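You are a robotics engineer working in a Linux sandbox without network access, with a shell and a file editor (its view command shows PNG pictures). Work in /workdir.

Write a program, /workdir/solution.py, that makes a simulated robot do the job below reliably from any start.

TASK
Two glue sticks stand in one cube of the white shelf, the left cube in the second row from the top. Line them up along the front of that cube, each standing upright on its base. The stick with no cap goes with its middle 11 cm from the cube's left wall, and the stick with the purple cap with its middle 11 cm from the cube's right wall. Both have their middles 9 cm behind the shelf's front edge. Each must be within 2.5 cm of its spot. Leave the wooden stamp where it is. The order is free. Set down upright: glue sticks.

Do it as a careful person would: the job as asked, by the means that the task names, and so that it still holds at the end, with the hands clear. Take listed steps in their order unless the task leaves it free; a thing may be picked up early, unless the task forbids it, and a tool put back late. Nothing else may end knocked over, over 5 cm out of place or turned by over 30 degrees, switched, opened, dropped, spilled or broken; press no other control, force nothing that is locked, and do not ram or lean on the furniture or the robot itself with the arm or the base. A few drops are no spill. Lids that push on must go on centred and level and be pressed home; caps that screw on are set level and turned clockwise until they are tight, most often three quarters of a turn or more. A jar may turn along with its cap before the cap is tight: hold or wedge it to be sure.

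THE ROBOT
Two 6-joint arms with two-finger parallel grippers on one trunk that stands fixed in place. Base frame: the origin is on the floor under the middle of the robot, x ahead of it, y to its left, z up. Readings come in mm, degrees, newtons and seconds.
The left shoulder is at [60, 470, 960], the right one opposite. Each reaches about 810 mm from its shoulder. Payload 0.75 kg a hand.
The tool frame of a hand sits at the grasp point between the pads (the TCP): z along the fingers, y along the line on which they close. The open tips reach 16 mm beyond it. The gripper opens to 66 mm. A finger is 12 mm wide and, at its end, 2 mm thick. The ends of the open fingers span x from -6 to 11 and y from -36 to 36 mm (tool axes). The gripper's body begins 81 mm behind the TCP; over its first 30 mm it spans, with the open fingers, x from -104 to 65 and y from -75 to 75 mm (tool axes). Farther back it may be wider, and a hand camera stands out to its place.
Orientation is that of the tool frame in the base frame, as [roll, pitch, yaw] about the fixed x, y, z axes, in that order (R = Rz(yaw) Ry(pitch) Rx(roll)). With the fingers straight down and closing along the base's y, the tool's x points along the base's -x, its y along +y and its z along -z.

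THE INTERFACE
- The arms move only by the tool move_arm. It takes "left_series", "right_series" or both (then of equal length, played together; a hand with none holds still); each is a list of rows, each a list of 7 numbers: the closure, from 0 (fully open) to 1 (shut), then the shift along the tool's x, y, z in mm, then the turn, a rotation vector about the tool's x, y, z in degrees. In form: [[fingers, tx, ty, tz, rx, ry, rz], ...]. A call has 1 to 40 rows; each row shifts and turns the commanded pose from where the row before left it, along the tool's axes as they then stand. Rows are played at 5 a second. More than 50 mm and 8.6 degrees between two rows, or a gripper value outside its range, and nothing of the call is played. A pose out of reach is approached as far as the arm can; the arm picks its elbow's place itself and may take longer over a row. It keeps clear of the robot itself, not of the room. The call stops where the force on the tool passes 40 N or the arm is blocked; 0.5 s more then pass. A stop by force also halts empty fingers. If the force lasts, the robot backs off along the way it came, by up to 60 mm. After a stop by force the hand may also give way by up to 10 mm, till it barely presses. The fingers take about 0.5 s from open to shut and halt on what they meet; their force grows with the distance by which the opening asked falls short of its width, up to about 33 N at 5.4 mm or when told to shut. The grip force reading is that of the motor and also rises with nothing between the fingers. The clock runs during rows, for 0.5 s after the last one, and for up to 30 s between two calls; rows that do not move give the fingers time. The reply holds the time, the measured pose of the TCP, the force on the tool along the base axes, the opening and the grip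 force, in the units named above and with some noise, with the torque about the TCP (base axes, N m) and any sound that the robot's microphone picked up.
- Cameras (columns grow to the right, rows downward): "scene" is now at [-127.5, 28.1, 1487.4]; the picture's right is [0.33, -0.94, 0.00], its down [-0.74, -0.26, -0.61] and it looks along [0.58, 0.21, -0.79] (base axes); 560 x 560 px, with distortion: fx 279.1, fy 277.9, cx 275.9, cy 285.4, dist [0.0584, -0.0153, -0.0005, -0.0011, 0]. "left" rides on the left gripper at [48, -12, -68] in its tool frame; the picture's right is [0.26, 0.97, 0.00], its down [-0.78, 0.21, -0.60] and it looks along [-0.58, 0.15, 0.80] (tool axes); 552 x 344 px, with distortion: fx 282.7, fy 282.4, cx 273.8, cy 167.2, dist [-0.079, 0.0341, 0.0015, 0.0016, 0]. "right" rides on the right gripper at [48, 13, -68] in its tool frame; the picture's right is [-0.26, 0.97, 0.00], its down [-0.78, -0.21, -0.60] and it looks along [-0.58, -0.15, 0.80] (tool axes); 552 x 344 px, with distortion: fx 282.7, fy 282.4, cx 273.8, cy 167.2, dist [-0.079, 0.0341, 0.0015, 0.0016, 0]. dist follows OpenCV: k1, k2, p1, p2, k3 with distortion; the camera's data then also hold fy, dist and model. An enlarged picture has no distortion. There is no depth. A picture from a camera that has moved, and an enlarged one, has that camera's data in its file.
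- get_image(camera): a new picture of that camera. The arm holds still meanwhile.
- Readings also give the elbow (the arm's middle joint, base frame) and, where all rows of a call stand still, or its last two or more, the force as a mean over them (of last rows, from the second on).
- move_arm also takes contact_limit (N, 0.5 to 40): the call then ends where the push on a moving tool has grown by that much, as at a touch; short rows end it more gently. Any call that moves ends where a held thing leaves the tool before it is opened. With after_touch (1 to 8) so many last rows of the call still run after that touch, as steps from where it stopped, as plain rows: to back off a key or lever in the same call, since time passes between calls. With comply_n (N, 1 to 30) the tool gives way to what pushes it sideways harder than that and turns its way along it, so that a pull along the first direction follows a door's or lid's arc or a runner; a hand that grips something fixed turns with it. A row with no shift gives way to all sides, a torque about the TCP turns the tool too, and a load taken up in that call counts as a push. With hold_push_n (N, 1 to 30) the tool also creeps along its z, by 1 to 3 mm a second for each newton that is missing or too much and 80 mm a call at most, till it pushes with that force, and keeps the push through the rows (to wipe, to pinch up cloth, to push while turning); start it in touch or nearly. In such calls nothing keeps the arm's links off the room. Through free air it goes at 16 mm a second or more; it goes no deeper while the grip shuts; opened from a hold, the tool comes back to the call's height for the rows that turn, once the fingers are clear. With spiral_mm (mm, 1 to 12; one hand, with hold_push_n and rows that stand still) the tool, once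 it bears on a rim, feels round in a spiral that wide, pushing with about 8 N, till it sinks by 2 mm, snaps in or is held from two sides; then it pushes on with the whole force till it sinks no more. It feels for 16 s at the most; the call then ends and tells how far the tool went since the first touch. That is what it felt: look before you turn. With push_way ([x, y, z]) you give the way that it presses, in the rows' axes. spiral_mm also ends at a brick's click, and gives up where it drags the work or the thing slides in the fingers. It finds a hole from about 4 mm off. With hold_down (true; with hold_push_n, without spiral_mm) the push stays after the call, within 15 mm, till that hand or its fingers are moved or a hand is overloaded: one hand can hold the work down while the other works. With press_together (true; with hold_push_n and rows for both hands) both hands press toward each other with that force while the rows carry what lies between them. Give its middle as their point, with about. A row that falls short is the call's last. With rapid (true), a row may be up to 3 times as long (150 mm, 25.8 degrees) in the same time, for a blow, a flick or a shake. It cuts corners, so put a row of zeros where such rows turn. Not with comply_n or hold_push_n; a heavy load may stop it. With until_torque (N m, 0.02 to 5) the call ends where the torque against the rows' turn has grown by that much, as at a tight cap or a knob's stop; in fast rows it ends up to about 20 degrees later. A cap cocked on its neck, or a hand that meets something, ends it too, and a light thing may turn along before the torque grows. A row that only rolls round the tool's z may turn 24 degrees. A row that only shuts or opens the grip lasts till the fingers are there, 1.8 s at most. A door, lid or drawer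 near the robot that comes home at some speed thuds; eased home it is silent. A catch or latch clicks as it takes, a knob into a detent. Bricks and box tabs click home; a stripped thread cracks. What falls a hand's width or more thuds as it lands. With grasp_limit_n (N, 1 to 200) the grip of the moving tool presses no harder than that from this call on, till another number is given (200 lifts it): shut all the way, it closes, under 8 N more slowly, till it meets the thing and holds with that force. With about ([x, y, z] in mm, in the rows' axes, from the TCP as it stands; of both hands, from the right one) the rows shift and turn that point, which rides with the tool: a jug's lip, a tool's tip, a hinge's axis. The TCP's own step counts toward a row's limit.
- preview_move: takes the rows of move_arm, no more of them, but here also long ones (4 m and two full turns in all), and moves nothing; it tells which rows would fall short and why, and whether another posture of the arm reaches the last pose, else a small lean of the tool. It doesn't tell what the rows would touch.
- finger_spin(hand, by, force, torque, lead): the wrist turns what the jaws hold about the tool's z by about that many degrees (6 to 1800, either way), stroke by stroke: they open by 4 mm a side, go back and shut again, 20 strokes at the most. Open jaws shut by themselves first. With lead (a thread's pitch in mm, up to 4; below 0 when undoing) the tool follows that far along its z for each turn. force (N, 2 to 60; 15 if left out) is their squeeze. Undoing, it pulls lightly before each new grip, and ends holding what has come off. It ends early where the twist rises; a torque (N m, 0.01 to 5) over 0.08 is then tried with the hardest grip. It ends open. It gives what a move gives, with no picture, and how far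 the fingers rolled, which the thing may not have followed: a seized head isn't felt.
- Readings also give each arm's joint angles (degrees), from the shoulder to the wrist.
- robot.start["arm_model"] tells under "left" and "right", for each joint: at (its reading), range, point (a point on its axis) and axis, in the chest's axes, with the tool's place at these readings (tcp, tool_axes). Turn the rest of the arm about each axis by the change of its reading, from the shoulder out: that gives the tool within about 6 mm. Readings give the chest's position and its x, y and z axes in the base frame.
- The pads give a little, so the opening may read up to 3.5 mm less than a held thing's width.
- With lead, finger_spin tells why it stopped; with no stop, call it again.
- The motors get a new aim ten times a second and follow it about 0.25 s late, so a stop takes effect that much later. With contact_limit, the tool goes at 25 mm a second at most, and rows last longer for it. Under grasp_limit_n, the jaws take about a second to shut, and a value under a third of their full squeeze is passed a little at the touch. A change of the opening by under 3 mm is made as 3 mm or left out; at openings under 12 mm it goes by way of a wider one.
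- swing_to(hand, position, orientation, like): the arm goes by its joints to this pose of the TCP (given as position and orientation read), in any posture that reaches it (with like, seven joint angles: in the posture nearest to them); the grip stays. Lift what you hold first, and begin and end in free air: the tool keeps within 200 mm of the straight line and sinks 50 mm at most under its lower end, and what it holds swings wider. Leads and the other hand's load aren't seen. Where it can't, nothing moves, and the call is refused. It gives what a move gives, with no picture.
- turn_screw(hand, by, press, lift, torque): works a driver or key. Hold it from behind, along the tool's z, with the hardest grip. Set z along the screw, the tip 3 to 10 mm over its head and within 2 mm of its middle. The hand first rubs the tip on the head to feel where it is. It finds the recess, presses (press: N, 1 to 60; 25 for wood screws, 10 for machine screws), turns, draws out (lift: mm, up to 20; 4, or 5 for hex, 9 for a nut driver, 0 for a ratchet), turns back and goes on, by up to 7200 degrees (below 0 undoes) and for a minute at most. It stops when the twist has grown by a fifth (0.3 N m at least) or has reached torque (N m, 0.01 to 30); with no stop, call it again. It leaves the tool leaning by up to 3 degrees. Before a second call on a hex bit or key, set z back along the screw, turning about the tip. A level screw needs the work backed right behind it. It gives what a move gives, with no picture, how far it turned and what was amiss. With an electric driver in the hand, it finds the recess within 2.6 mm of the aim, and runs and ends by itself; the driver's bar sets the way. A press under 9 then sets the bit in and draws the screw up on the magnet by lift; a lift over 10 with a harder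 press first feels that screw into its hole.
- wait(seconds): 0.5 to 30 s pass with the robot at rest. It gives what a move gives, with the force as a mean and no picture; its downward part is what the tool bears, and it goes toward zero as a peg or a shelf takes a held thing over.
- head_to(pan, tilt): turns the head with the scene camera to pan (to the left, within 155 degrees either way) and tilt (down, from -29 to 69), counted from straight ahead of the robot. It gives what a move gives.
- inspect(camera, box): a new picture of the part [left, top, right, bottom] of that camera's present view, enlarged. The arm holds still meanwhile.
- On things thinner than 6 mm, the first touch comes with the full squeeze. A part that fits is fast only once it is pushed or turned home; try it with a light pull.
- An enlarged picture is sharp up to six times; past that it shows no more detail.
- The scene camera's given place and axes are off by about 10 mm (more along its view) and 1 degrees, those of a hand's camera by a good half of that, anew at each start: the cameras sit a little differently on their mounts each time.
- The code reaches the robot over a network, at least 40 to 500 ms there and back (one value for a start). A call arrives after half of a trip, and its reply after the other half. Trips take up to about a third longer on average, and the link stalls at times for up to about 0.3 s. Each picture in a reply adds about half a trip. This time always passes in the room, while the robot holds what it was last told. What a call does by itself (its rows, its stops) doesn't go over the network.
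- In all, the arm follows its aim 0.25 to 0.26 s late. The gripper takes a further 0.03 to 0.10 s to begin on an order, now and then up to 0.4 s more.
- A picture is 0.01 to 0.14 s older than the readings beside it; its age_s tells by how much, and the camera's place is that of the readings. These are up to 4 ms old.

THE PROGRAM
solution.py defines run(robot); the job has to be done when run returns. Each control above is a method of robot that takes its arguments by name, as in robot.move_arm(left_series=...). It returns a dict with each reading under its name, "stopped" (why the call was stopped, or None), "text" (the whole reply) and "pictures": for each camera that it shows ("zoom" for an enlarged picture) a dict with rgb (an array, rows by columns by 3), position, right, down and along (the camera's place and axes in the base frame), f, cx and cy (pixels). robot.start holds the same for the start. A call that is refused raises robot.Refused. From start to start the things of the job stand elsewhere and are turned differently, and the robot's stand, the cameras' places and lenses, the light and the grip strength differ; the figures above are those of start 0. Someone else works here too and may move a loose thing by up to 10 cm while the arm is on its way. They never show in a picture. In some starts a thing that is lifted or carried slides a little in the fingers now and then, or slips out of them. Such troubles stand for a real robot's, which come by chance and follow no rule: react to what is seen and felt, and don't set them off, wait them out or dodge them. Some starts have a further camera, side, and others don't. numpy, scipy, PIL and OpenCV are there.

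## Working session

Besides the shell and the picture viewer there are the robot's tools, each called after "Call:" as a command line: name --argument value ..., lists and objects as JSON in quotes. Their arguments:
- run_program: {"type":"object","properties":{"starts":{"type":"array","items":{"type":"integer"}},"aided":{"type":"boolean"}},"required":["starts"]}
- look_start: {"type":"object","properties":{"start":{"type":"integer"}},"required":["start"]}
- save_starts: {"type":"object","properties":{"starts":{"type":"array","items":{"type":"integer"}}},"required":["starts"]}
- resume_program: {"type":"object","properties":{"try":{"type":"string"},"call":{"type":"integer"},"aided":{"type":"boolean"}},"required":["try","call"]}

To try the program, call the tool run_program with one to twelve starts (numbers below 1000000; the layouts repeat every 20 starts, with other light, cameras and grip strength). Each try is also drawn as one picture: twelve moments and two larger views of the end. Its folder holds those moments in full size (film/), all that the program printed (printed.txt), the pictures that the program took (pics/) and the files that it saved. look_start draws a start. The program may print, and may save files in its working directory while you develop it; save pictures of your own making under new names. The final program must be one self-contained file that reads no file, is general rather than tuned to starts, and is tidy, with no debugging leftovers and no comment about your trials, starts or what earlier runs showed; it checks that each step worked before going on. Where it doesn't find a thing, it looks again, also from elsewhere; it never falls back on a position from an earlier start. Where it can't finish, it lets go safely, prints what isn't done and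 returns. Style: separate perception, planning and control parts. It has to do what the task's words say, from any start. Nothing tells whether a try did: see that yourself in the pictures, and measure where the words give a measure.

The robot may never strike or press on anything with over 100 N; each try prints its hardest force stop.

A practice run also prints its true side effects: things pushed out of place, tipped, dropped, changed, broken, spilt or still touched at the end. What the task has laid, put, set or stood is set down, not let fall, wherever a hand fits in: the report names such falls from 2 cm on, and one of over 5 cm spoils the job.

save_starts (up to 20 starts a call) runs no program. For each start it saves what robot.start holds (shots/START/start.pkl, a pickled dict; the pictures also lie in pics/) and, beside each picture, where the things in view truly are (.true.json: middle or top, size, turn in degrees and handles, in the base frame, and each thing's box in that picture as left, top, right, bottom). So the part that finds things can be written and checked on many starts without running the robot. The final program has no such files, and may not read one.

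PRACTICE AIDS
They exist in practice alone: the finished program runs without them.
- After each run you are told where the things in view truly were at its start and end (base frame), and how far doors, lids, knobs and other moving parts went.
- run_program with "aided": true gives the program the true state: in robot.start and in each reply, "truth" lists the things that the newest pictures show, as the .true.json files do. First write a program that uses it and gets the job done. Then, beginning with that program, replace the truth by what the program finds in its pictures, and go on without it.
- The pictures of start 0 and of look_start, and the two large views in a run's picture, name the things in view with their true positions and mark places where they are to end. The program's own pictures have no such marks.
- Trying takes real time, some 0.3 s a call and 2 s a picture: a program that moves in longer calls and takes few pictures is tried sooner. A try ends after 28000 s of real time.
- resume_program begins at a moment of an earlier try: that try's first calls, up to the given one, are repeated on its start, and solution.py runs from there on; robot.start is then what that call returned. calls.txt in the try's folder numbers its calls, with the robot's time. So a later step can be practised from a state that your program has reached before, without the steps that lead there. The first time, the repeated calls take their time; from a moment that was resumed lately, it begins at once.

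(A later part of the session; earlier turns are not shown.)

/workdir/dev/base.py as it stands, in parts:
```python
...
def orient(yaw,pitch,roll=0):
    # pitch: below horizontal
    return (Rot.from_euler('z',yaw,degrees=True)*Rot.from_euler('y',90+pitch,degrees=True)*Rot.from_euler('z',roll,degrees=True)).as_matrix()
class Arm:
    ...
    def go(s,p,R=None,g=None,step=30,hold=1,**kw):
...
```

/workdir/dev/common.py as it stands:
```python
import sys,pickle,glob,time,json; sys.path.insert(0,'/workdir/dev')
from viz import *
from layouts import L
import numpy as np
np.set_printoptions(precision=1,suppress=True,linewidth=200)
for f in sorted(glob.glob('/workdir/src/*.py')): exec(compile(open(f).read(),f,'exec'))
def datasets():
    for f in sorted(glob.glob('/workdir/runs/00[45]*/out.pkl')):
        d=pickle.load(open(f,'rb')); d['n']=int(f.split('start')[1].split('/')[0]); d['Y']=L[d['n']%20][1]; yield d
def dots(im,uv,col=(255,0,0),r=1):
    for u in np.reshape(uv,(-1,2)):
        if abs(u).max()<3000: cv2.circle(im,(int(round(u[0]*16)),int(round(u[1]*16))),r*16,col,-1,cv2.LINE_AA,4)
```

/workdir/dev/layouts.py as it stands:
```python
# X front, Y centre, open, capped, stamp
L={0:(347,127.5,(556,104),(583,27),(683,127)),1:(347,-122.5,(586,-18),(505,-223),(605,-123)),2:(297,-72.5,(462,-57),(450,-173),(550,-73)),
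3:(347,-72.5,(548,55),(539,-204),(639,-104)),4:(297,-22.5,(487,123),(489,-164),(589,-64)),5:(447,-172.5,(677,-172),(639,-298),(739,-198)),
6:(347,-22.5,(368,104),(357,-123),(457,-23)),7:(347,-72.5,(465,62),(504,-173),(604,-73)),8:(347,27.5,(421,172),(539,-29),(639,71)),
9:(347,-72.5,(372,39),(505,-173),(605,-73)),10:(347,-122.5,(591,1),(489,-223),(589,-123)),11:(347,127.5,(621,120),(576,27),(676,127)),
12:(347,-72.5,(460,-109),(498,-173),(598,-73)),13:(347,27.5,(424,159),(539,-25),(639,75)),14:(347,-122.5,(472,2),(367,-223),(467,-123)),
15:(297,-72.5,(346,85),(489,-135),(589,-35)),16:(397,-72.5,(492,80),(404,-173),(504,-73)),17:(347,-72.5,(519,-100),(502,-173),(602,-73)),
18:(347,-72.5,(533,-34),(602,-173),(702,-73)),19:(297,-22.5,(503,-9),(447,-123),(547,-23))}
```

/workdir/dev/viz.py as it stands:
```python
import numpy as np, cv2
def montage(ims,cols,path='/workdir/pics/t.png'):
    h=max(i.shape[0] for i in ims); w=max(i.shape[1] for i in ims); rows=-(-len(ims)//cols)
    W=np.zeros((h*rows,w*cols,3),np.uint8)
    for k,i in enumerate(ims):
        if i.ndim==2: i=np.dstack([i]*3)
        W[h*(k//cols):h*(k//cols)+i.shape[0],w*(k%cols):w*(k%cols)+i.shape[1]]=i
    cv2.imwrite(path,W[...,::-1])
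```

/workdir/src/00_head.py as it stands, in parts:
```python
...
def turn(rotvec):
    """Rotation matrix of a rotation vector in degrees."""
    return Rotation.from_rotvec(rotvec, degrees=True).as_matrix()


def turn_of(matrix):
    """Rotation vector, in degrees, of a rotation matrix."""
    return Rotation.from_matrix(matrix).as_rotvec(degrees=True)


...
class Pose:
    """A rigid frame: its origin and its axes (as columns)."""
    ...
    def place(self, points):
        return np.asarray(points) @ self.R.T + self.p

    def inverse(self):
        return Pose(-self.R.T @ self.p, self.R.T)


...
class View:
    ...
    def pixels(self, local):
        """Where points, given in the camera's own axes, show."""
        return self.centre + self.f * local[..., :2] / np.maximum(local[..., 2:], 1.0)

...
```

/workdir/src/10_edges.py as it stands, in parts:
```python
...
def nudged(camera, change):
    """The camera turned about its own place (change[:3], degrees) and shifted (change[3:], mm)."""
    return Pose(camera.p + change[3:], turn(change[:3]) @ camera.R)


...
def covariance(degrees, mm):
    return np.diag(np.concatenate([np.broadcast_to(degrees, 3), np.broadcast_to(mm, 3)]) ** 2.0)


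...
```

View /workdir/pics/t.png

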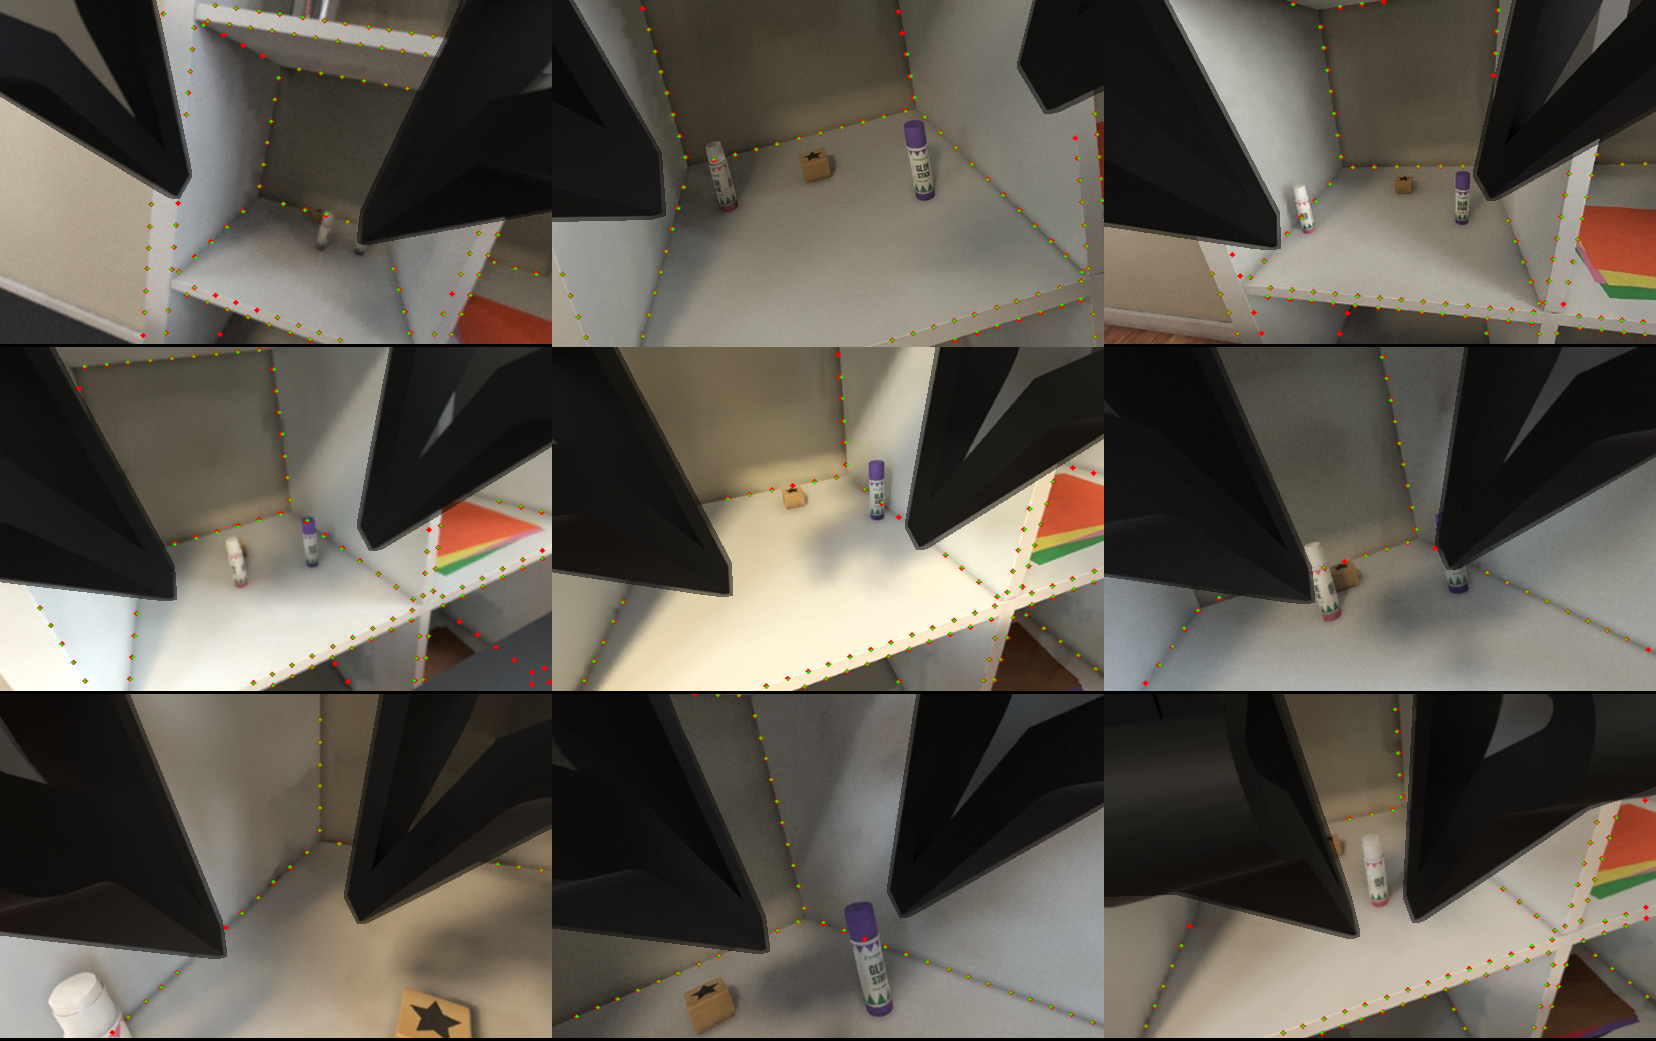

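```bash
cd /workdir; cat > /tmp/j.py <<'E'
import sys; sys.path.insert(0,'dev')
from common import *
rows=pickle.load(open('/tmp/rows.pkl','rb'))
np.set_printoptions(precision=2)
# shelf params: linear
def basis(P,num):
    B=np.zeros((len(P),3,10)); x,y,z=P.T; cre=SHELF_CREASES[num]; back=(x>389)&~cre; front=(x<2.1)&~cre
    vert=abs(SHELF_EDGES[num,1,2]-SHELF_EDGES[num,0,2])>1
    yl=y-np.rint(y/353)*353; zl=z-911-np.rint((z-911)/352.5)*352.5
    post=front&vert&((y>160)|(y<-500))
    B[back,0,0]=1; B[post,0,1]=1; B[front&vert&~post,0,2]=1; B[:,1,3]=y/337
    B[back,1,4]=np.sign(yl[back]); B[back,2,5]=np.sign(zl[back]); B[front,2,6]=np.sign(zl[front]); f2=front&~post; B[f2,1,7]=np.sign(yl[f2])
    B[cre,2,8]=1; B[(y>200),1,9]=1
    return B
H=np.eye(10)/9;g=np.zeros(10)
for n,h,name,r,read,T,cov,sup,v,cam,dbg,m in rows:
    ok=dbg['w']>0.3;P=dbg['points'][ok];nm=dbg['normals'][ok];f=lambda c,P:(v.pixels(c.inverse().place(P))*nm).sum(1)
    e=(dbg['found'][ok]*nm).sum(1)-f(cam,P)
    J=np.stack([f(nudged(cam,.05*s),P)-f(cam,P) for s in np.eye(6)],1)/.05; B=basis(P,dbg['number'][ok])
    K=np.stack([f(cam,P+B[:,:,k])-f(cam,P) for k in range(10)],1)
    N=np.eye(len(P))-J@np.linalg.solve(J.T@J+1e-4*np.eye(6),J.T); H+=K.T@N@K*3; g+=K.T@N@e*3
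print('depth postx divx width backy backz frontz divy creasez posty',np.linalg.solve(H,g),np.sqrt(np.diag(np.linalg.inv(H))))
AM=pickle.load(open('shots/0/start.pkl','rb'))['arm_model']
def jac(h,q):
    M=AM[h]; T=Pose(np.zeros(3),np.eye(3)); ax=[];pt=[]
    for a,p,d in zip(M['axis'],M['point'],np.array(q)-M['at']):
        a=np.array(a);p=np.array(p)
        if not a.any(): continue
        ax.append(T.R@a);pt.append(T.place(p)); R=turn(a*d); T=T@Pose(p-R@p,R)
    tcp=T.place(M['tcp']); ax=np.array(ax); pt=np.array(pt); Rt=T.R@np.array(M['tool_axes']).T
    com=tcp+Rt@[-12,0,-115]
    tau=np.cross(com-pt,[0,0,-1]); tau=(tau*ax).sum(1)
    return np.vstack([ax.T,np.radians(np.cross(ax,tcp-pt)).T]),tau
for mode in ('const','tool','joint','joint+g','joint+sg'):
    E=[];X=[]
    for n in sorted(set(r[0] for r in rows)):
        rr=[r for r in rows if r[0]==n]; A=[];b=[];W=[]
        for _,h,name,r,read,T,cov,sup,v,cam,dbg,m in rr:
            J,tau=jac(h,r[h+'_joint angles']); l=T.p-cam.p
            G=np.eye(6); G[3:,:3]=np.radians(np.cross(np.eye(3),l).T); C=G@cov@G.T+covariance(.15,.7)
            tl=np.kron(np.eye(2),read.R)
            if mode=='const': a=np.eye(6); s=[3]*3+[7]*3
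            elif mode=='tool': a=np.c_[np.eye(6),tl]; s=[2]*3+[5]*3+[2]*3+[5]*3
            else:
                a=np.c_[J,tl,np.eye(6)[:,3:]]; s=[.5,.5,.5,2,2,3,.5,.5,.5,1,1,1,2,2,2]
                if mode=='joint+g': a=np.c_[a,(J*tau)[:,1:]/[400,300,60,60,10]]; s+=[.3,.3,1,1,1]
                if mode=='joint+sg': a=np.c_[a,(J*np.tanh(tau/[1,1,1,5,5,2]))[:,3:]]; s+=[1,1,1]
            A.append(a); b.append(np.r_[turn_of(T.R@read.R.T),T.p-read.p]); W.append(np.linalg.inv(C))
        x=np.linalg.solve(np.diag(1/np.array(s)**2.)+sum(a.T@w@a for a,w in zip(A,W)),sum(a.T@w@y for a,w,y in zip(A,W,b)))
        E.append([y-a@x for a,y in zip(A,b)]); X.append(x)
    E=np.array(E); print(mode,'outside',np.sqrt((E[:,[0,1,2,3,4,8]]**2).mean((0,1))),'inside',np.sqrt((E[:,5:8]**2).mean((0,1))))
    if mode.startswith('joint'): print(' mean',np.mean(X,0),'\n sd  ',np.std(X,0))
E
python3 /tmp/j.py
```

```text
depth postx divx width backy backz frontz divy creasez posty [ 0.26 -1.66  0.41  0.69  0.74  0.98  0.32  0.08 -0.31 -1.63] [0.55 0.14 0.1  0.14 0.16 0.17 0.02 0.02 0.11 0.09]
const outside [0.5  0.34 0.33 0.97 1.66 1.49] inside [0.81 1.17 0.59 4.4  2.6  3.56]
tool outside [0.38 0.34 0.32 1.08 1.49 1.45] inside [0.56 0.84 0.5  3.53 2.24 3.53]
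joint outside [0.18 0.2  0.18 0.86 1.36 1.  ] inside [0.51 0.51 0.45 3.63 2.2  2.85]
 mean [ 0.12 -0.21  0.14 -0.28  0.01  1.9   0.05 -0.04  0.04 -0.18  0.14  0.36  1.68 -0.16 -1.61] 
 sd   [0.6  0.37 0.34 2.2  0.94 1.72 0.43 0.21 0.06 0.65 0.9  0.41 1.87 1.49 0.66]
joint+g outside [0.17 0.18 0.17 0.84 1.41 0.99] inside [0.46 0.5  0.44 3.53 2.19 2.78]
 mean [ 0.13 -0.05  0.16 -0.45  0.04  1.97 -0.07 -0.06  0.04 -0.28  0.23  0.34  1.7   0.09 -1.24 -0.13  0.04  0.21 -0.02 -0.11] 
 sd   [0.55 0.22 0.32 1.93 0.93 1.79 0.39 0.34 0.06 0.64 0.83 0.31 1.9  1.55 0.51 0.19 0.08 0.36 0.5  0.22]
joint+sg outside [0.16 0.18 0.17 0.85 1.38 0.98] inside [0.46 0.49 0.46 3.65 2.31 2.86]
 mean [ 0.14 -0.19  0.15 -0.28  0.02  1.91  0.01 -0.06  0.04 -0.21  0.13  0.3   1.89 -0.14 -1.45  0.02 -0.02 -0.25] 
 sd   [0.57 0.31 0.37 1.78 0.92 1.73 0.34 0.22 0.06 0.75 0.89 0.34 2.06 1.38 0.64 0.6  0.04 0.59]
```

```bash
cd /workdir
cat dev/base.py > solution.py; cat >> solution.py <<'E'
def run(robot):
    import io, contextlib
    out=[]
    with contextlib.redirect_stdout(io.StringIO()):
        a=Arm(robot,'right'); a.go([150,a.p[1],a.p[2]]); a.go([230,-100,900],orient(0,55))
        def shot(name):
            r=robot.get_image(camera='right'); out.append((name,'right',{k:v for k,v in a.last.items() if k not in('pictures','truth')},r['pictures']['right']))
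        shot('far')
        for name,P in (('open',[462,-57]),('capped',[450,-173])):
            for yaw,pitch in ((0,45),(20,60)) if name=='open' else ((0,45),):
                R=orient(yaw,pitch); d=np.array([np.cos(np.radians(yaw)),np.sin(np.radians(yaw)),0])
                a.go(np.r_[P,800]-50*d,R,hold=2); shot(name)
                a.go(np.r_[P,785],R,hold=2,step=10); shot(name)
                a.go(np.r_[P,800]-70*d,R)
        P=np.r_[462,-57,783.]; R=orient(0,45)
        a.go(P+[-60,0,10],R); a.go(P,step=10,hold=2); a.go(P,g=0.4,hold=2); shot('open')
        r=a.go(P,g=1,grasp_limit_n=12,hold=6); shot('open'); t1=r['text']
        r=a.go(P+[0,0,20],step=5,hold=2); shot('open')
        r=a.go(P+[-70,40,20],step=10,hold=2); shot('open')
    for k in range(14): a.go(a.p+[0,0,-2],hold=2)
    with contextlib.redirect_stdout(io.StringIO()):
        shot('open'); a.go(a.p,g=0.4,hold=3); shot('open'); a.go(a.p+[-50,0,30]); shot('open')
    print([l for l in t1.split('\n') if not l.startswith('left')])
    pickle.dump(dict(out=out),open('out.pkl','wb'))
E
```

```text
(no output)
```

Call:
run_program --starts '[22]'

```text
start 22: the program ran to its end; ended at 59 s after 47 calls; force stops 0; side effects: none; picture: runs/006_start22/film.png
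truly, at the start (base frame, mm): glue stick middle [462.0, -57.0, 784.0], turned -165.0 degrees; second left craft shelf cube top [489.0, -73.0, 743.0], turned -90.0 degrees; glue stick middle [450.0, -173.0, 784.0], turned -90.0 degrees; tall glass middle [417.0, -8.0, 1170.0], turned -84.0 degrees; glue cap middle [450.0, -173.0, 813.0], turned -90.0 degrees; food box middle [389.0, -428.0, 1126.0], turned -90.0 degrees; art brush middle [425.0, -28.0, 1222.0], turned -67.0 degrees; lid middle [389.0, -428.0, 1155.0], turned -90.0 degrees; glue middle [462.0, -57.0, 811.0], slid to 8.0 (shut 0.0, open 20.0); art brush middle [430.0, 7.0, 1220.0], turned 11.0 degrees; art brush middle [439.0, -3.0, 1222.0], turned 13.0 degrees; glue stick knob middle [450.0, -173.0, 747.0], turned to -0.0 degrees (shut 0.0, open 1800.0); glue stick knob middle [462.0, -57.0, 747.0], turned to 720.0 degrees (shut 0.0, open 1800.0); construction paper middle [404.0, -420.0, 743.0], its own corners [[322.0, -310.0, 743.0], [334.0, -538.0, 743.0], [486.0, -531.0, 743.0], [474.0, -302.0, 743.0]], 100% lying open; construction paper middle [411.0, -425.0, 743.0], its own corners [[343.0, -305.0, 743.0], [327.0, -534.0, 743.0], [479.0, -545.0, 743.0], [495.0, -316.0, 743.0]], 100% lying open; ball of yarn middle [545.0, -427.0, 1135.0], turned -89.0 degrees
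truly, at the end (base frame, mm): glue stick middle [395.0, -19.0, 784.0], turned -165.0 degrees; second left craft shelf cube top [489.0, -73.0, 743.0], turned -90.0 degrees; glue stick middle [450.0, -173.0, 784.0], turned -90.0 degrees; glue middle [395.0, -19.0, 811.0], slid to 8.0 (shut 0.0, open 20.0); glue stick knob middle [395.0, -19.0, 747.0], turned to 719.9 degrees (shut 0.0, open 1800.0); glue cap middle [450.0, -173.0, 813.0], turned -90.0 degrees; glue stick knob middle [450.0, -173.0, 747.0], turned to -0.0 degrees (shut 0.0, open 1800.0); star stamp middle [550.0, -73.0, 756.0], turned -90.0 degrees; tall glass middle [417.0, -8.0, 1170.0], turned -84.0 degrees; construction paper middle [411.0, -425.0, 743.0], its own corners [[343.0, -305.0, 743.0], [327.0, -534.0, 743.0], [479.0, -545.0, 743.0], [495.0, -316.0, 743.0]], 100% lying open; construction paper middle [418.0, -430.0, 744.0], its own corners [[340.0, -317.0, 744.0], [344.0, -546.0, 744.0], [496.0, -543.0, 744.0], [492.0, -314.0, 744.0]], 100% lying open; construction paper middle [425.0, -435.0, 744.0], its own corners [[364.0, -312.0, 744.0], [335.0, -540.0, 744.0], [486.0, -558.0, 744.0], [514.0, -330.0, 744.0]], 100% lying open; art brush middle [425.0, -28.0, 1222.0], turned -67.0 degrees; art brush middle [430.0, 7.0, 1220.0], turned 11.0 degrees
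truly, parts that move: glue slides from 0 (shut) to 20 (open) mm: 8 at the start, 8 to 8 on the way, 8 at the end; glue stick knob turns from 0 (shut) to 1800 (open) degrees: -0 at the start, -0 to -0 on the way, -0 at the end; glue stick knob turns from 0 (shut) to 1800 (open) degrees: 720 at the start, 720 to 720 on the way, 720 at the end; glue stick knob turns from 0 (shut) to 1800 (open) degrees: 720 at the start, 720 to 720 on the way, 720 at the end; glue stick knob turns from 0 (shut) to 1800 (open) degrees: 720 at the start, 720 to 720 on the way, 720 at the end; glue stick knob turns from 0 (shut) to 1800 (open) degrees: 720 at the start, 720 to 720 on the way, 720 at the end; glue stick knob turns from 0 (shut) to 1800 (open) degrees: 720 at the start, 720 to 720 on the way, 720 at the end; glue stick knob turns from 0 (shut) to 1800 (open) degrees: 720 at the start, 720 to 720 on the way, 720 at the end
.7] q [66.9, 46.8, 0.0, 82.7, -59.1, 49.2, 106.9] w 15.6 None []
right t 41.4 cmd [392. -17. 797.] err [ 0.4 -3.8 -7.4] rot [-0.9  0.5 -0.3] F [-1.8, -4.9, -0.1] q [66.9, 46.7, 0.0, 82.5, -59.1, 49.2, 107.0] w 15.6 None []
right t 42.7 cmd [392. -17. 795.] err [ 0.6 -3.4 -5. ] rot [-0.8  0.5 -0.4] F [-3.5, -8.9, 1.2] q [67.0, 46.7, 0.0, 82.5, -59.2, 49.2, 107.1] w 15.6 None []
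right t 43.9 cmd [392. -17. 793.] err [ 0.7 -3.  -2.7] rot [-0.6  0.3 -0.5] F [-2.1, -5.2, 2.5] q [67.0, 46.8, 0.0, 82.4, -59.4, 49.2, 107.4] w 15.6 None []
right t 45.2 cmd [392. -17. 791.] err [ 1.2 -2.1 -0.1] rot [-0.4  0.2 -0.5] F [-3.9, -8.0, 4.4] q [67.0, 46.8, 0.0, 82.4, -59.6, 49.0, 107.7] w 15.6 None []
right t 46.5 cmd [392. -17. 789.] err [ 1.4 -1.7  2.1] rot [-0.1  0.1 -0.4] F [-3.8, -9.3, 5.1] q [67.0, 46.8, 0.0, 82.4, -59.7, 49.0, 107.9] w 15.6 None []
right t 47.7 cmd [392. -17. 787.] err [ 1.1 -1.7  2.4] rot [-0.2  0.2 -0.5] F [-5.3, -13.7, 5.5] q [67.0, 47.0, 0.0, 82.3, -59.8, 48.9, 108.0] w 15.6 None []
right t 49.0 cmd [392. -17. 785.] err [ 1.4 -1.1  3. ] rot [ 0.1 -0.  -0.5] F [-2.9, -7.1, 5.6] q [67.0, 47.2, 0.0, 82.3, -60.1, 48.8, 108.6] w 15.6 None []
right t 50.3 cmd [392. -17. 783.] err [ 0.9 -1.3  2.8] rot [-0.1  0.1 -0.5] F [-4.1, -12.0, 6.3] q [67.0, 47.5, 0.0, 82.2, -60.2, 48.7, 108.6] w 15.6 None []
right t 51.5 cmd [392. -17. 781.] err [ 1.4 -1.   2.9] rot [-0.1  0.  -0.3] F [-6.5, -14.0, 7.5] q [67.0, 47.8, 0.0, 82.1, -60.4, 48.6, 108.8] w 15.6 None []
right t 52.8 cmd [392. -17. 779.] err [ 1.7 -0.1  5. ] rot [ 0.1 -0.1 -0.3] F [-3.5, -6.9, 6.4] q [67.0, 47.8, 0.0, 82.0, -60.7, 48.5, 109.1] w 15.6 None []
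right t 54.1 cmd [392. -17. 777.] err [2.  0.2 6.8] rot [ 0.1 -0.2 -0.3] F [-4.2, -11.2, 9.4] q [67.0, 47.9, 0.0, 82.0, -60.9, 48.4, 109.3] w 15.6 None []
right t 55.3 cmd [392. -17. 775.] err [2.5 0.5 8.6] rot [ 0.1 -0.4 -0.1] F [-5.2, -13.3, 10.2] q [67.0, 48.0, 0.0, 81.9, -61.2, 48.4, 109.4] w 15.6 None []
['clock: 32.2', 'right_position: [462.3, -56.5, 784.2]', 'right_orientation: [179.9, 44.6, 179.7]', 'right_ft_force: [-7.2, -12.6, 5.9]', 'right_mean force: [-7.22, -11.73, 5.09]', 'right_wrist_torque: [0.29, 0.12, 0.23]', 'right_width: 15.6', 'right_gripper_force: 9.9', 'right_joint angles: [57.7, 47.2, 0.0, 83.0, -63.0, 41.8, 104.2]', 'right_elbow: [199.0, -250.0, 1119.9]', "right joints allow a turn about the tool's z of: [70.0, -280.0]", 'chest position: [0.1, 0.1, 959.9]', 'chest axes: [[1.0, 0.0, 0.0], [0.0, 1.0, 0.0], [0.0, 0.0, 1.0]]']
```

```bash
cd /workdir && ls -la . src dev runs && cat src/*.py
```

```text
.:
total 40
drwxr-xr-x  8 agent agent 4096 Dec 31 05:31 .
drwxr-xr-x 22 root  root  4096 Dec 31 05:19 ..
drwxr-xr-x  2 agent agent 4096 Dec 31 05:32 dev
drwxr-xr-x  2 agent agent 4096 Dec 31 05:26 pics
drwxr-xr-x 17 agent agent 4096 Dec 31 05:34 runs
drwxr-xr-x 22 agent agent 4096 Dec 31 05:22 shots
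-rw-r--r--  1 agent agent 2900 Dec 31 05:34 solution.py
drwxr-xr-x  2 agent agent 4096 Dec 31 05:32 src
drwxr-xr-x  3 agent agent 4096 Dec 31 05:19 start0

dev:
total 24
drwxr-xr-x 2 agent agent 4096 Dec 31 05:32 .
drwxr-xr-x 8 agent agent 4096 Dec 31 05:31 ..
-rw-r--r-- 1 agent agent 1448 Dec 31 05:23 base.py
-rw-r--r-- 1 agent agent  657 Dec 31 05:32 common.py
-rw-r--r-- 1 agent agent  953 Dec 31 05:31 layouts.py
-rw-r--r-- 1 agent agent  396 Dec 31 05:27 viz.py

runs:
total 68
drwxr-xr-x 17 agent agent 4096 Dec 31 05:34 .
drwxr-xr-x  8 agent agent 4096 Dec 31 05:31 ..
drwxr-xr-x  4 agent agent 4096 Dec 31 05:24 002_start3
drwxr-xr-x  4 agent agent 4096 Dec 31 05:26 003_start3
drwxr-xr-x  4 agent agent 4096 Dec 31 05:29 004_start20
drwxr-xr-x  4 agent agent 4096 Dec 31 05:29 004_start21
drwxr-xr-x  4 agent agent 4096 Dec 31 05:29 004_start27
drwxr-xr-x  4 agent agent 4096 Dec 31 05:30 005_start22
drwxr-xr-x  4 agent agent 4096 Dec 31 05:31 005_start24
drwxr-xr-x  4 agent agent 4096 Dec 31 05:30 005_start25
drwxr-xr-x  4 agent agent 4096 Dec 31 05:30 005_start26
drwxr-xr-x  4 agent agent 4096 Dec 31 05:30 005_start30
drwxr-xr-x  4 agent agent 4096 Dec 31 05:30 005_start32
drwxr-xr-x  4 agent agent 4096 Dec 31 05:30 005_start35
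drwxr-xr-x  4 agent agent 4096 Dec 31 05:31 005_start36
drwxr-xr-x  4 agent agent 4096 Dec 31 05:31 005_start39
drwxr-xr-x  4 agent agent 4096 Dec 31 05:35 006_start22

src:
total 24
drwxr-xr-x 2 agent agent 4096 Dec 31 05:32 .
drwxr-xr-x 8 agent agent 4096 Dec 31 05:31 ..
-rw-r--r-- 1 agent agent 3517 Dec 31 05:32 00_head.py
-rw-r--r-- 1 agent agent 8425 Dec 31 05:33 10_edges.py
"""Line up two glue sticks along the front of a shelf cube."""
from dataclasses import dataclass
from functools import cached_property
from itertools import product

import cv2
import numpy as np
from scipy.ndimage import gaussian_filter1d
from scipy.optimize import least_squares
from scipy.spatial.transform import Rotation

UP = np.array([0.0, 0.0, 1.0])

CUBE_WIDTH, CUBE_HEIGHT, CUBE_DEPTH = 337.0, 336.5, 390.0
BOARD, POST = 16.0, 38.0
FLOOR = POST + 2 * (CUBE_HEIGHT + BOARD)
SETBACK = 2.0


def unit(v):
    return v / np.linalg.norm(v, axis=-1, keepdims=True)


def turn(rotvec):
    """Rotation matrix of a rotation vector in degrees."""
    return Rotation.from_rotvec(rotvec, degrees=True).as_matrix()


def turn_of(matrix):
    """Rotation vector, in degrees, of a rotation matrix."""
    return Rotation.from_matrix(matrix).as_rotvec(degrees=True)


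def grid(*axes):
    return np.stack(np.meshgrid(*axes, indexing="ij"), -1).reshape(-1, len(axes)).astype(float)


@dataclass
class Pose:
    """A rigid frame: its origin and its axes (as columns)."""
    p: np.ndarray
    R: np.ndarray

    def __matmul__(self, other):
        return Pose(self.place(other.p), self.R @ other.R)

    def place(self, points):
        return np.asarray(points) @ self.R.T + self.p

    def inverse(self):
        return Pose(-self.R.T @ self.p, self.R.T)


def tool_reading(reply, hand):
    return Pose(np.array(reply[hand + "_position"]),
                Rotation.from_euler("xyz", reply[hand + "_orientation"], degrees=True).as_matrix())


class View:
    """An undistorted picture with its pinhole camera."""

    def __init__(self, picture):
        self.f, self.centre = picture["f"], np.array([picture["cx"], picture["cy"]])
        axes = np.column_stack([picture["right"], picture["down"], picture["along"]])
        self.pose = Pose(np.array(picture["position"], float), turn(turn_of(axes)))
        self.rgb = np.ascontiguousarray(picture["rgb"])
        self.size = np.array(self.rgb.shape[1::-1])
        if picture.get("dist") is not None:
            pinhole = np.array([[self.f, 0, self.centre[0]], [0, self.f, self.centre[1]], [0, 0, 1]])
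            lens = pinhole.copy()
            lens[1, 1] = picture.get("fy", self.f)
            maps = cv2.initUndistortRectifyMap(lens, np.array(picture["dist"], float), None, pinhole,
                                               tuple(self.size.tolist()), cv2.CV_32FC1)
            self.rgb = cv2.remap(self.rgb, *maps, cv2.INTER_CUBIC, borderMode=cv2.BORDER_REPLICATE)
        self.hidden = np.zeros(self.rgb.shape[:2], bool)

    def pixels(self, local):
        """Where points, given in the camera's own axes, show."""
        return self.centre + self.f * local[..., :2] / np.maximum(local[..., 2:], 1.0)

    def project(self, points):
        return self.pixels(self.pose.inverse().place(points))

    def rays(self, pixels):
        """Unit rays through pixels, in the camera's own axes."""
        flat = (np.asarray(pixels, float) - self.centre) / self.f
        return unit(np.concatenate([flat, np.ones_like(flat[..., :1])], -1))

    def sample(self, image, pixels, outside=0.0):
        """The values of an image at pixels."""
        at = np.rint(pixels).astype(int)
        within = np.clip(at, 0, self.size - 1)
        return np.where((at == within).all(-1), image[within[..., 1], within[..., 0]], outside)

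    @cached_property
    def log_rgb(self):
        return np.log(cv2.GaussianBlur(self.rgb.astype(np.float32), (0, 0), 0.6) + 12.0)


CHUNK = 22


def edge_chunks(view, camera, edges, visible):
    """Cut model edges into pieces about CHUNK pixels long: their middles, directions and edge numbers."""
    points = np.linspace(edges[:, 0], edges[:, 1], 200, axis=1)
    local = camera.inverse().place(points)
    pixels = view.pixels(local)
    shown = (local[..., 2] > 15) & ~view.sample(view.hidden, pixels, True) & visible(points, camera.p)
    steps = np.linalg.norm(np.diff(pixels, axis=1), axis=2) * (shown[:, 1:] & shown[:, :-1])
    run = np.cumsum(steps, 1)
    number, index = np.nonzero((np.diff((run + CHUNK / 2) // CHUNK, axis=1, prepend=0) > 0)
                               & (run[:, -1:] - run > CHUNK / 4))
    return points[number, index], unit(pixels[number, index + 1] - pixels[number, index]), number


def edge_candidates(view, middles, directions, creases, reach, faint, keep=6):
    """Offsets across each piece at which the picture has a sharp step (or a dark crease), with weights."""
    normals = directions[:, ::-1] * [-1, 1]
    across, along = np.arange(-reach - 3, reach + 4), np.linspace(-0.45, 0.45, 11) * CHUNK
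    spots = (middles[:, None, None] + across[:, None, None] * normals[:, None, None]
             + along[:, None] * directions[:, None, None]).astype(np.float32)
    strips = cv2.remap(view.log_rgb, spots.reshape(len(spots), -1, 2), None, cv2.INTER_LINEAR,
                       borderMode=cv2.BORDER_REPLICATE).reshape(*spots.shape[:3], 3)
    profile = strips.mean(2)
    grey = profile.mean(2, keepdims=True)
    profile = np.concatenate([grey, 1.5 * (profile - grey)], 2)
    fine, coarse = (np.linalg.norm(gaussian_filter1d(profile, s, 1, order=1), axis=2) for s in (1.0, 3.5))
    dark = 4 * gaussian_filter1d(np.gradient(grey[..., 0], axis=1), 2.0, 1, order=1)
    strength = np.where(creases[:, None], dark, fine - 0.9 * coarse)
    before, here, after = strength[:, :-2], strength[:, 1:-1], strength[:, 2:]
    clear = ~view.sample(view.hidden, spots[:, 1:-1, ::5], True).any(2)
    peak = (here > before) & (here >= after) & (here > 0) & clear
    weights = np.where(peak, here ** 2 / (here ** 2 + faint ** 2), 0.0)
    offsets = across[1:-1] + np.clip((after - before) / np.maximum(4 * here - 2 * before - 2 * after, 1e-9), -1, 1)
    best = np.argsort(-weights, axis=1)[:, :keep]
    return np.take_along_axis(offsets, best, 1), np.take_along_axis(weights, best, 1), normals


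def nudged(camera, change):
    """The camera turned about its own place (change[:3], degrees) and shifted (change[3:], mm)."""
    return Pose(camera.p + change[3:], turn(change[:3]) @ camera.R)


def align(view, camera, spread, edges, creases, visible, faint=0.006, tries=150, rounds=3, dbg=None):
    """The camera pose near the given one that lays model edges on the picture's edges.

    spread is the covariance of the expected change (see nudged). Returns the pose, its support and covariance.
    """
    stiffness = np.linalg.inv(spread)
    changes = np.random.default_rng(0).multivariate_normal(np.zeros(6), 1.5 * spread, tries)
    change, support, information = np.zeros(6), 0.0, stiffness
    for round_ in range(rounds):
        pose = nudged(camera, change)
        points, directions, number = edge_chunks(view, pose, edges, visible)
        if len(points) < 4:
            return camera, 0.0, spread
        middles = view.pixels(pose.inverse().place(points))
        moved = np.stack([view.pixels(nudged(camera, change + 0.05 * step).inverse().place(points))
                          for step in np.eye(6)], 2)
        slopes = np.einsum("ni,nij->nj", directions[:, ::-1] * [-1, 1], moved - middles[..., None]) / 0.05
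        doubt = np.sqrt(np.median(np.einsum("ni,ij,nj->n", slopes, spread, slopes))) if round_ == 0 else 4.0 / round_
        offsets, weights, normals = edge_candidates(view, middles, directions, creases[number], int(4 + 3 * doubt), faint)
        outer = (slopes[:, :, None] * slopes[:, None]).reshape(-1, 36)
        for blur in np.geomspace(max(0.6 * doubt, 1.2), 1.0 if round_ else 1.6, 14):
            expected = (changes - change) @ slopes.T
            likely = weights * np.exp(-0.5 * ((offsets - expected[..., None]) / blur) ** 2)
            share = likely / (likely.sum(2, keepdims=True) + 0.15) / (1.5 * blur) ** 2
            informations = stiffness + (share.sum(2) @ outer).reshape(-1, 6, 6)
            pull = (share * (offsets + (slopes @ change)[:, None])).sum(2) @ slopes
            changes = np.linalg.solve(informations, pull[..., None])[..., 0]
        scores = np.log(1 + likely.max(2) / 0.3).sum(1) - 0.5 * np.einsum("si,ij,sj->s", changes, stiffness, changes)
        best = scores.argmax()
        if dbg is not None: dbg.update(points=points,normals=normals,found=middles+normals*offsets[np.arange(len(points)),likely[best].argmax(1)][:,None],w=likely[best].max(1),number=number)
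        change, changes, information = changes[best], changes[best:best + 1], informations[best]
        support = scores[best] - 0.5 * len(points)
    return nudged(camera, change), support, np.linalg.inv(information)


def covariance(degrees, mm):
    return np.diag(np.concatenate([np.broadcast_to(degrees, 3), np.broadcast_to(mm, 3)]) ** 2.0)


def shelf_edges():
    """The edges of all cubes of the shelf, and which of them are inner corners."""
    edges, creases = [], []
    for column, row in product(range(2), range(-1, 2)):
        ys = np.array([-0.5, 0.5]) * CUBE_WIDTH - column * (CUBE_WIDTH + BOARD)
        zs = FLOOR + row * (CUBE_HEIGHT + BOARD) + np.array([0, CUBE_HEIGHT])
        for x in (SETBACK, CUBE_DEPTH):
            edges += [[(x, ys[0], z), (x, ys[1], z)] for z in zs] + [[(x, y, zs[0]), (x, y, zs[1])] for y in ys]
        edges += [[(SETBACK, y, z), (CUBE_DEPTH, y, z)] for y, z in product(ys, zs)]
        creases += [False] * 8 + [True] * 4
    for y in (CUBE_WIDTH / 2 + POST, -1.5 * CUBE_WIDTH - BOARD - POST):
        edges.append([(0, y, 300), (0, y, FLOOR + 2 * CUBE_HEIGHT)])
        creases.append(False)
    return np.array(edges, float), np.array(creases)


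SHELF_EDGES, SHELF_CREASES = shelf_edges()


def seen_through_front(points, eye):
    """Which points of the shelf's edges an eye sees through the opening of their own cube."""
    pitch = np.array([CUBE_WIDTH + BOARD, CUBE_HEIGHT + BOARD])
    origin = np.array([0.0, FLOOR + CUBE_HEIGHT / 2])
    middle = origin + np.rint((points[..., 1:] - origin) / pitch) * pitch
    part = np.clip((SETBACK - eye[0]) / np.maximum(points[..., :1] - eye[0], 1e-6), 0, 1)
    entry = eye[1:] + part * (points[..., 1:] - eye[1:])
    inside = (np.abs(entry - middle) < (pitch - BOARD) / 2).all(-1)
    return np.where(points[..., 0] <= SETBACK + 1e-6, eye[0] < 0, inside)


FINGER = [(15.6, -1.7, 8.0, 0.1, 2.1), (-36.0, -20.5, 18.2, 5.2, 24.6), (-55.0, -28.0, 30.0, 7.0, 28.0),
          (-80.0, -21.0, 21.0, 9.0, 29.0)]


def corners(sections):
    """The corners of a solid given by its cross-sections (z, least x, most x, least y, most y)."""
    return np.array([[(x0, y0, z), (x1, y0, z), (x1, y1, z), (x0, y1, z)] for z, x0, x1, y0, y1 in sections], float)


def fingers(opening):
    return [(corners(FINGER) + [0, opening / 2, 0]) * [1, side, 1] for side in (1, -1)]


def hide_fingers(view, mount, opening):
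    """Mark the part of a hand camera's picture that its own fingers cover."""
    mask = np.zeros(view.hidden.shape, np.uint8)
    for finger in fingers(opening):
        for near, far in zip(finger, finger[1:]):
            local = mount.inverse().place(np.linspace(near, far, 12).reshape(-1, 3))
            local = local[local[:, 2] > 4]
            if len(local) > 2:
                cv2.fillConvexPoly(mask, cv2.convexHull(np.rint(view.pixels(local)).astype(np.int32)), 1)
    view.hidden = cv2.dilate(mask, np.ones((7, 7), np.uint8)) > 0


def find_mount(view, nominal, opening):
    """Where a hand camera truly sits on its tool, from the outline of the fingers."""
    outline = []
    for tip, root in (finger[:2] for finger in fingers(opening)):
        outline += [(tip[0], root[0]), (tip[0], tip[1]), (tip[2], 0.15 * tip[2] + 0.85 * root[2])]
    fits = [align(view, Pose(nominal.p + ahead * nominal.R[:, 2], nominal.R), covariance(0.5, 4.0),
                  np.array(outline), np.zeros(len(outline), bool), lambda points, eye: True, faint=0.04, rounds=4)
            for ahead in (-14, -7, 0, 7, 14)]
    return max(fits, key=lambda fit: fit[1])[:2]
```

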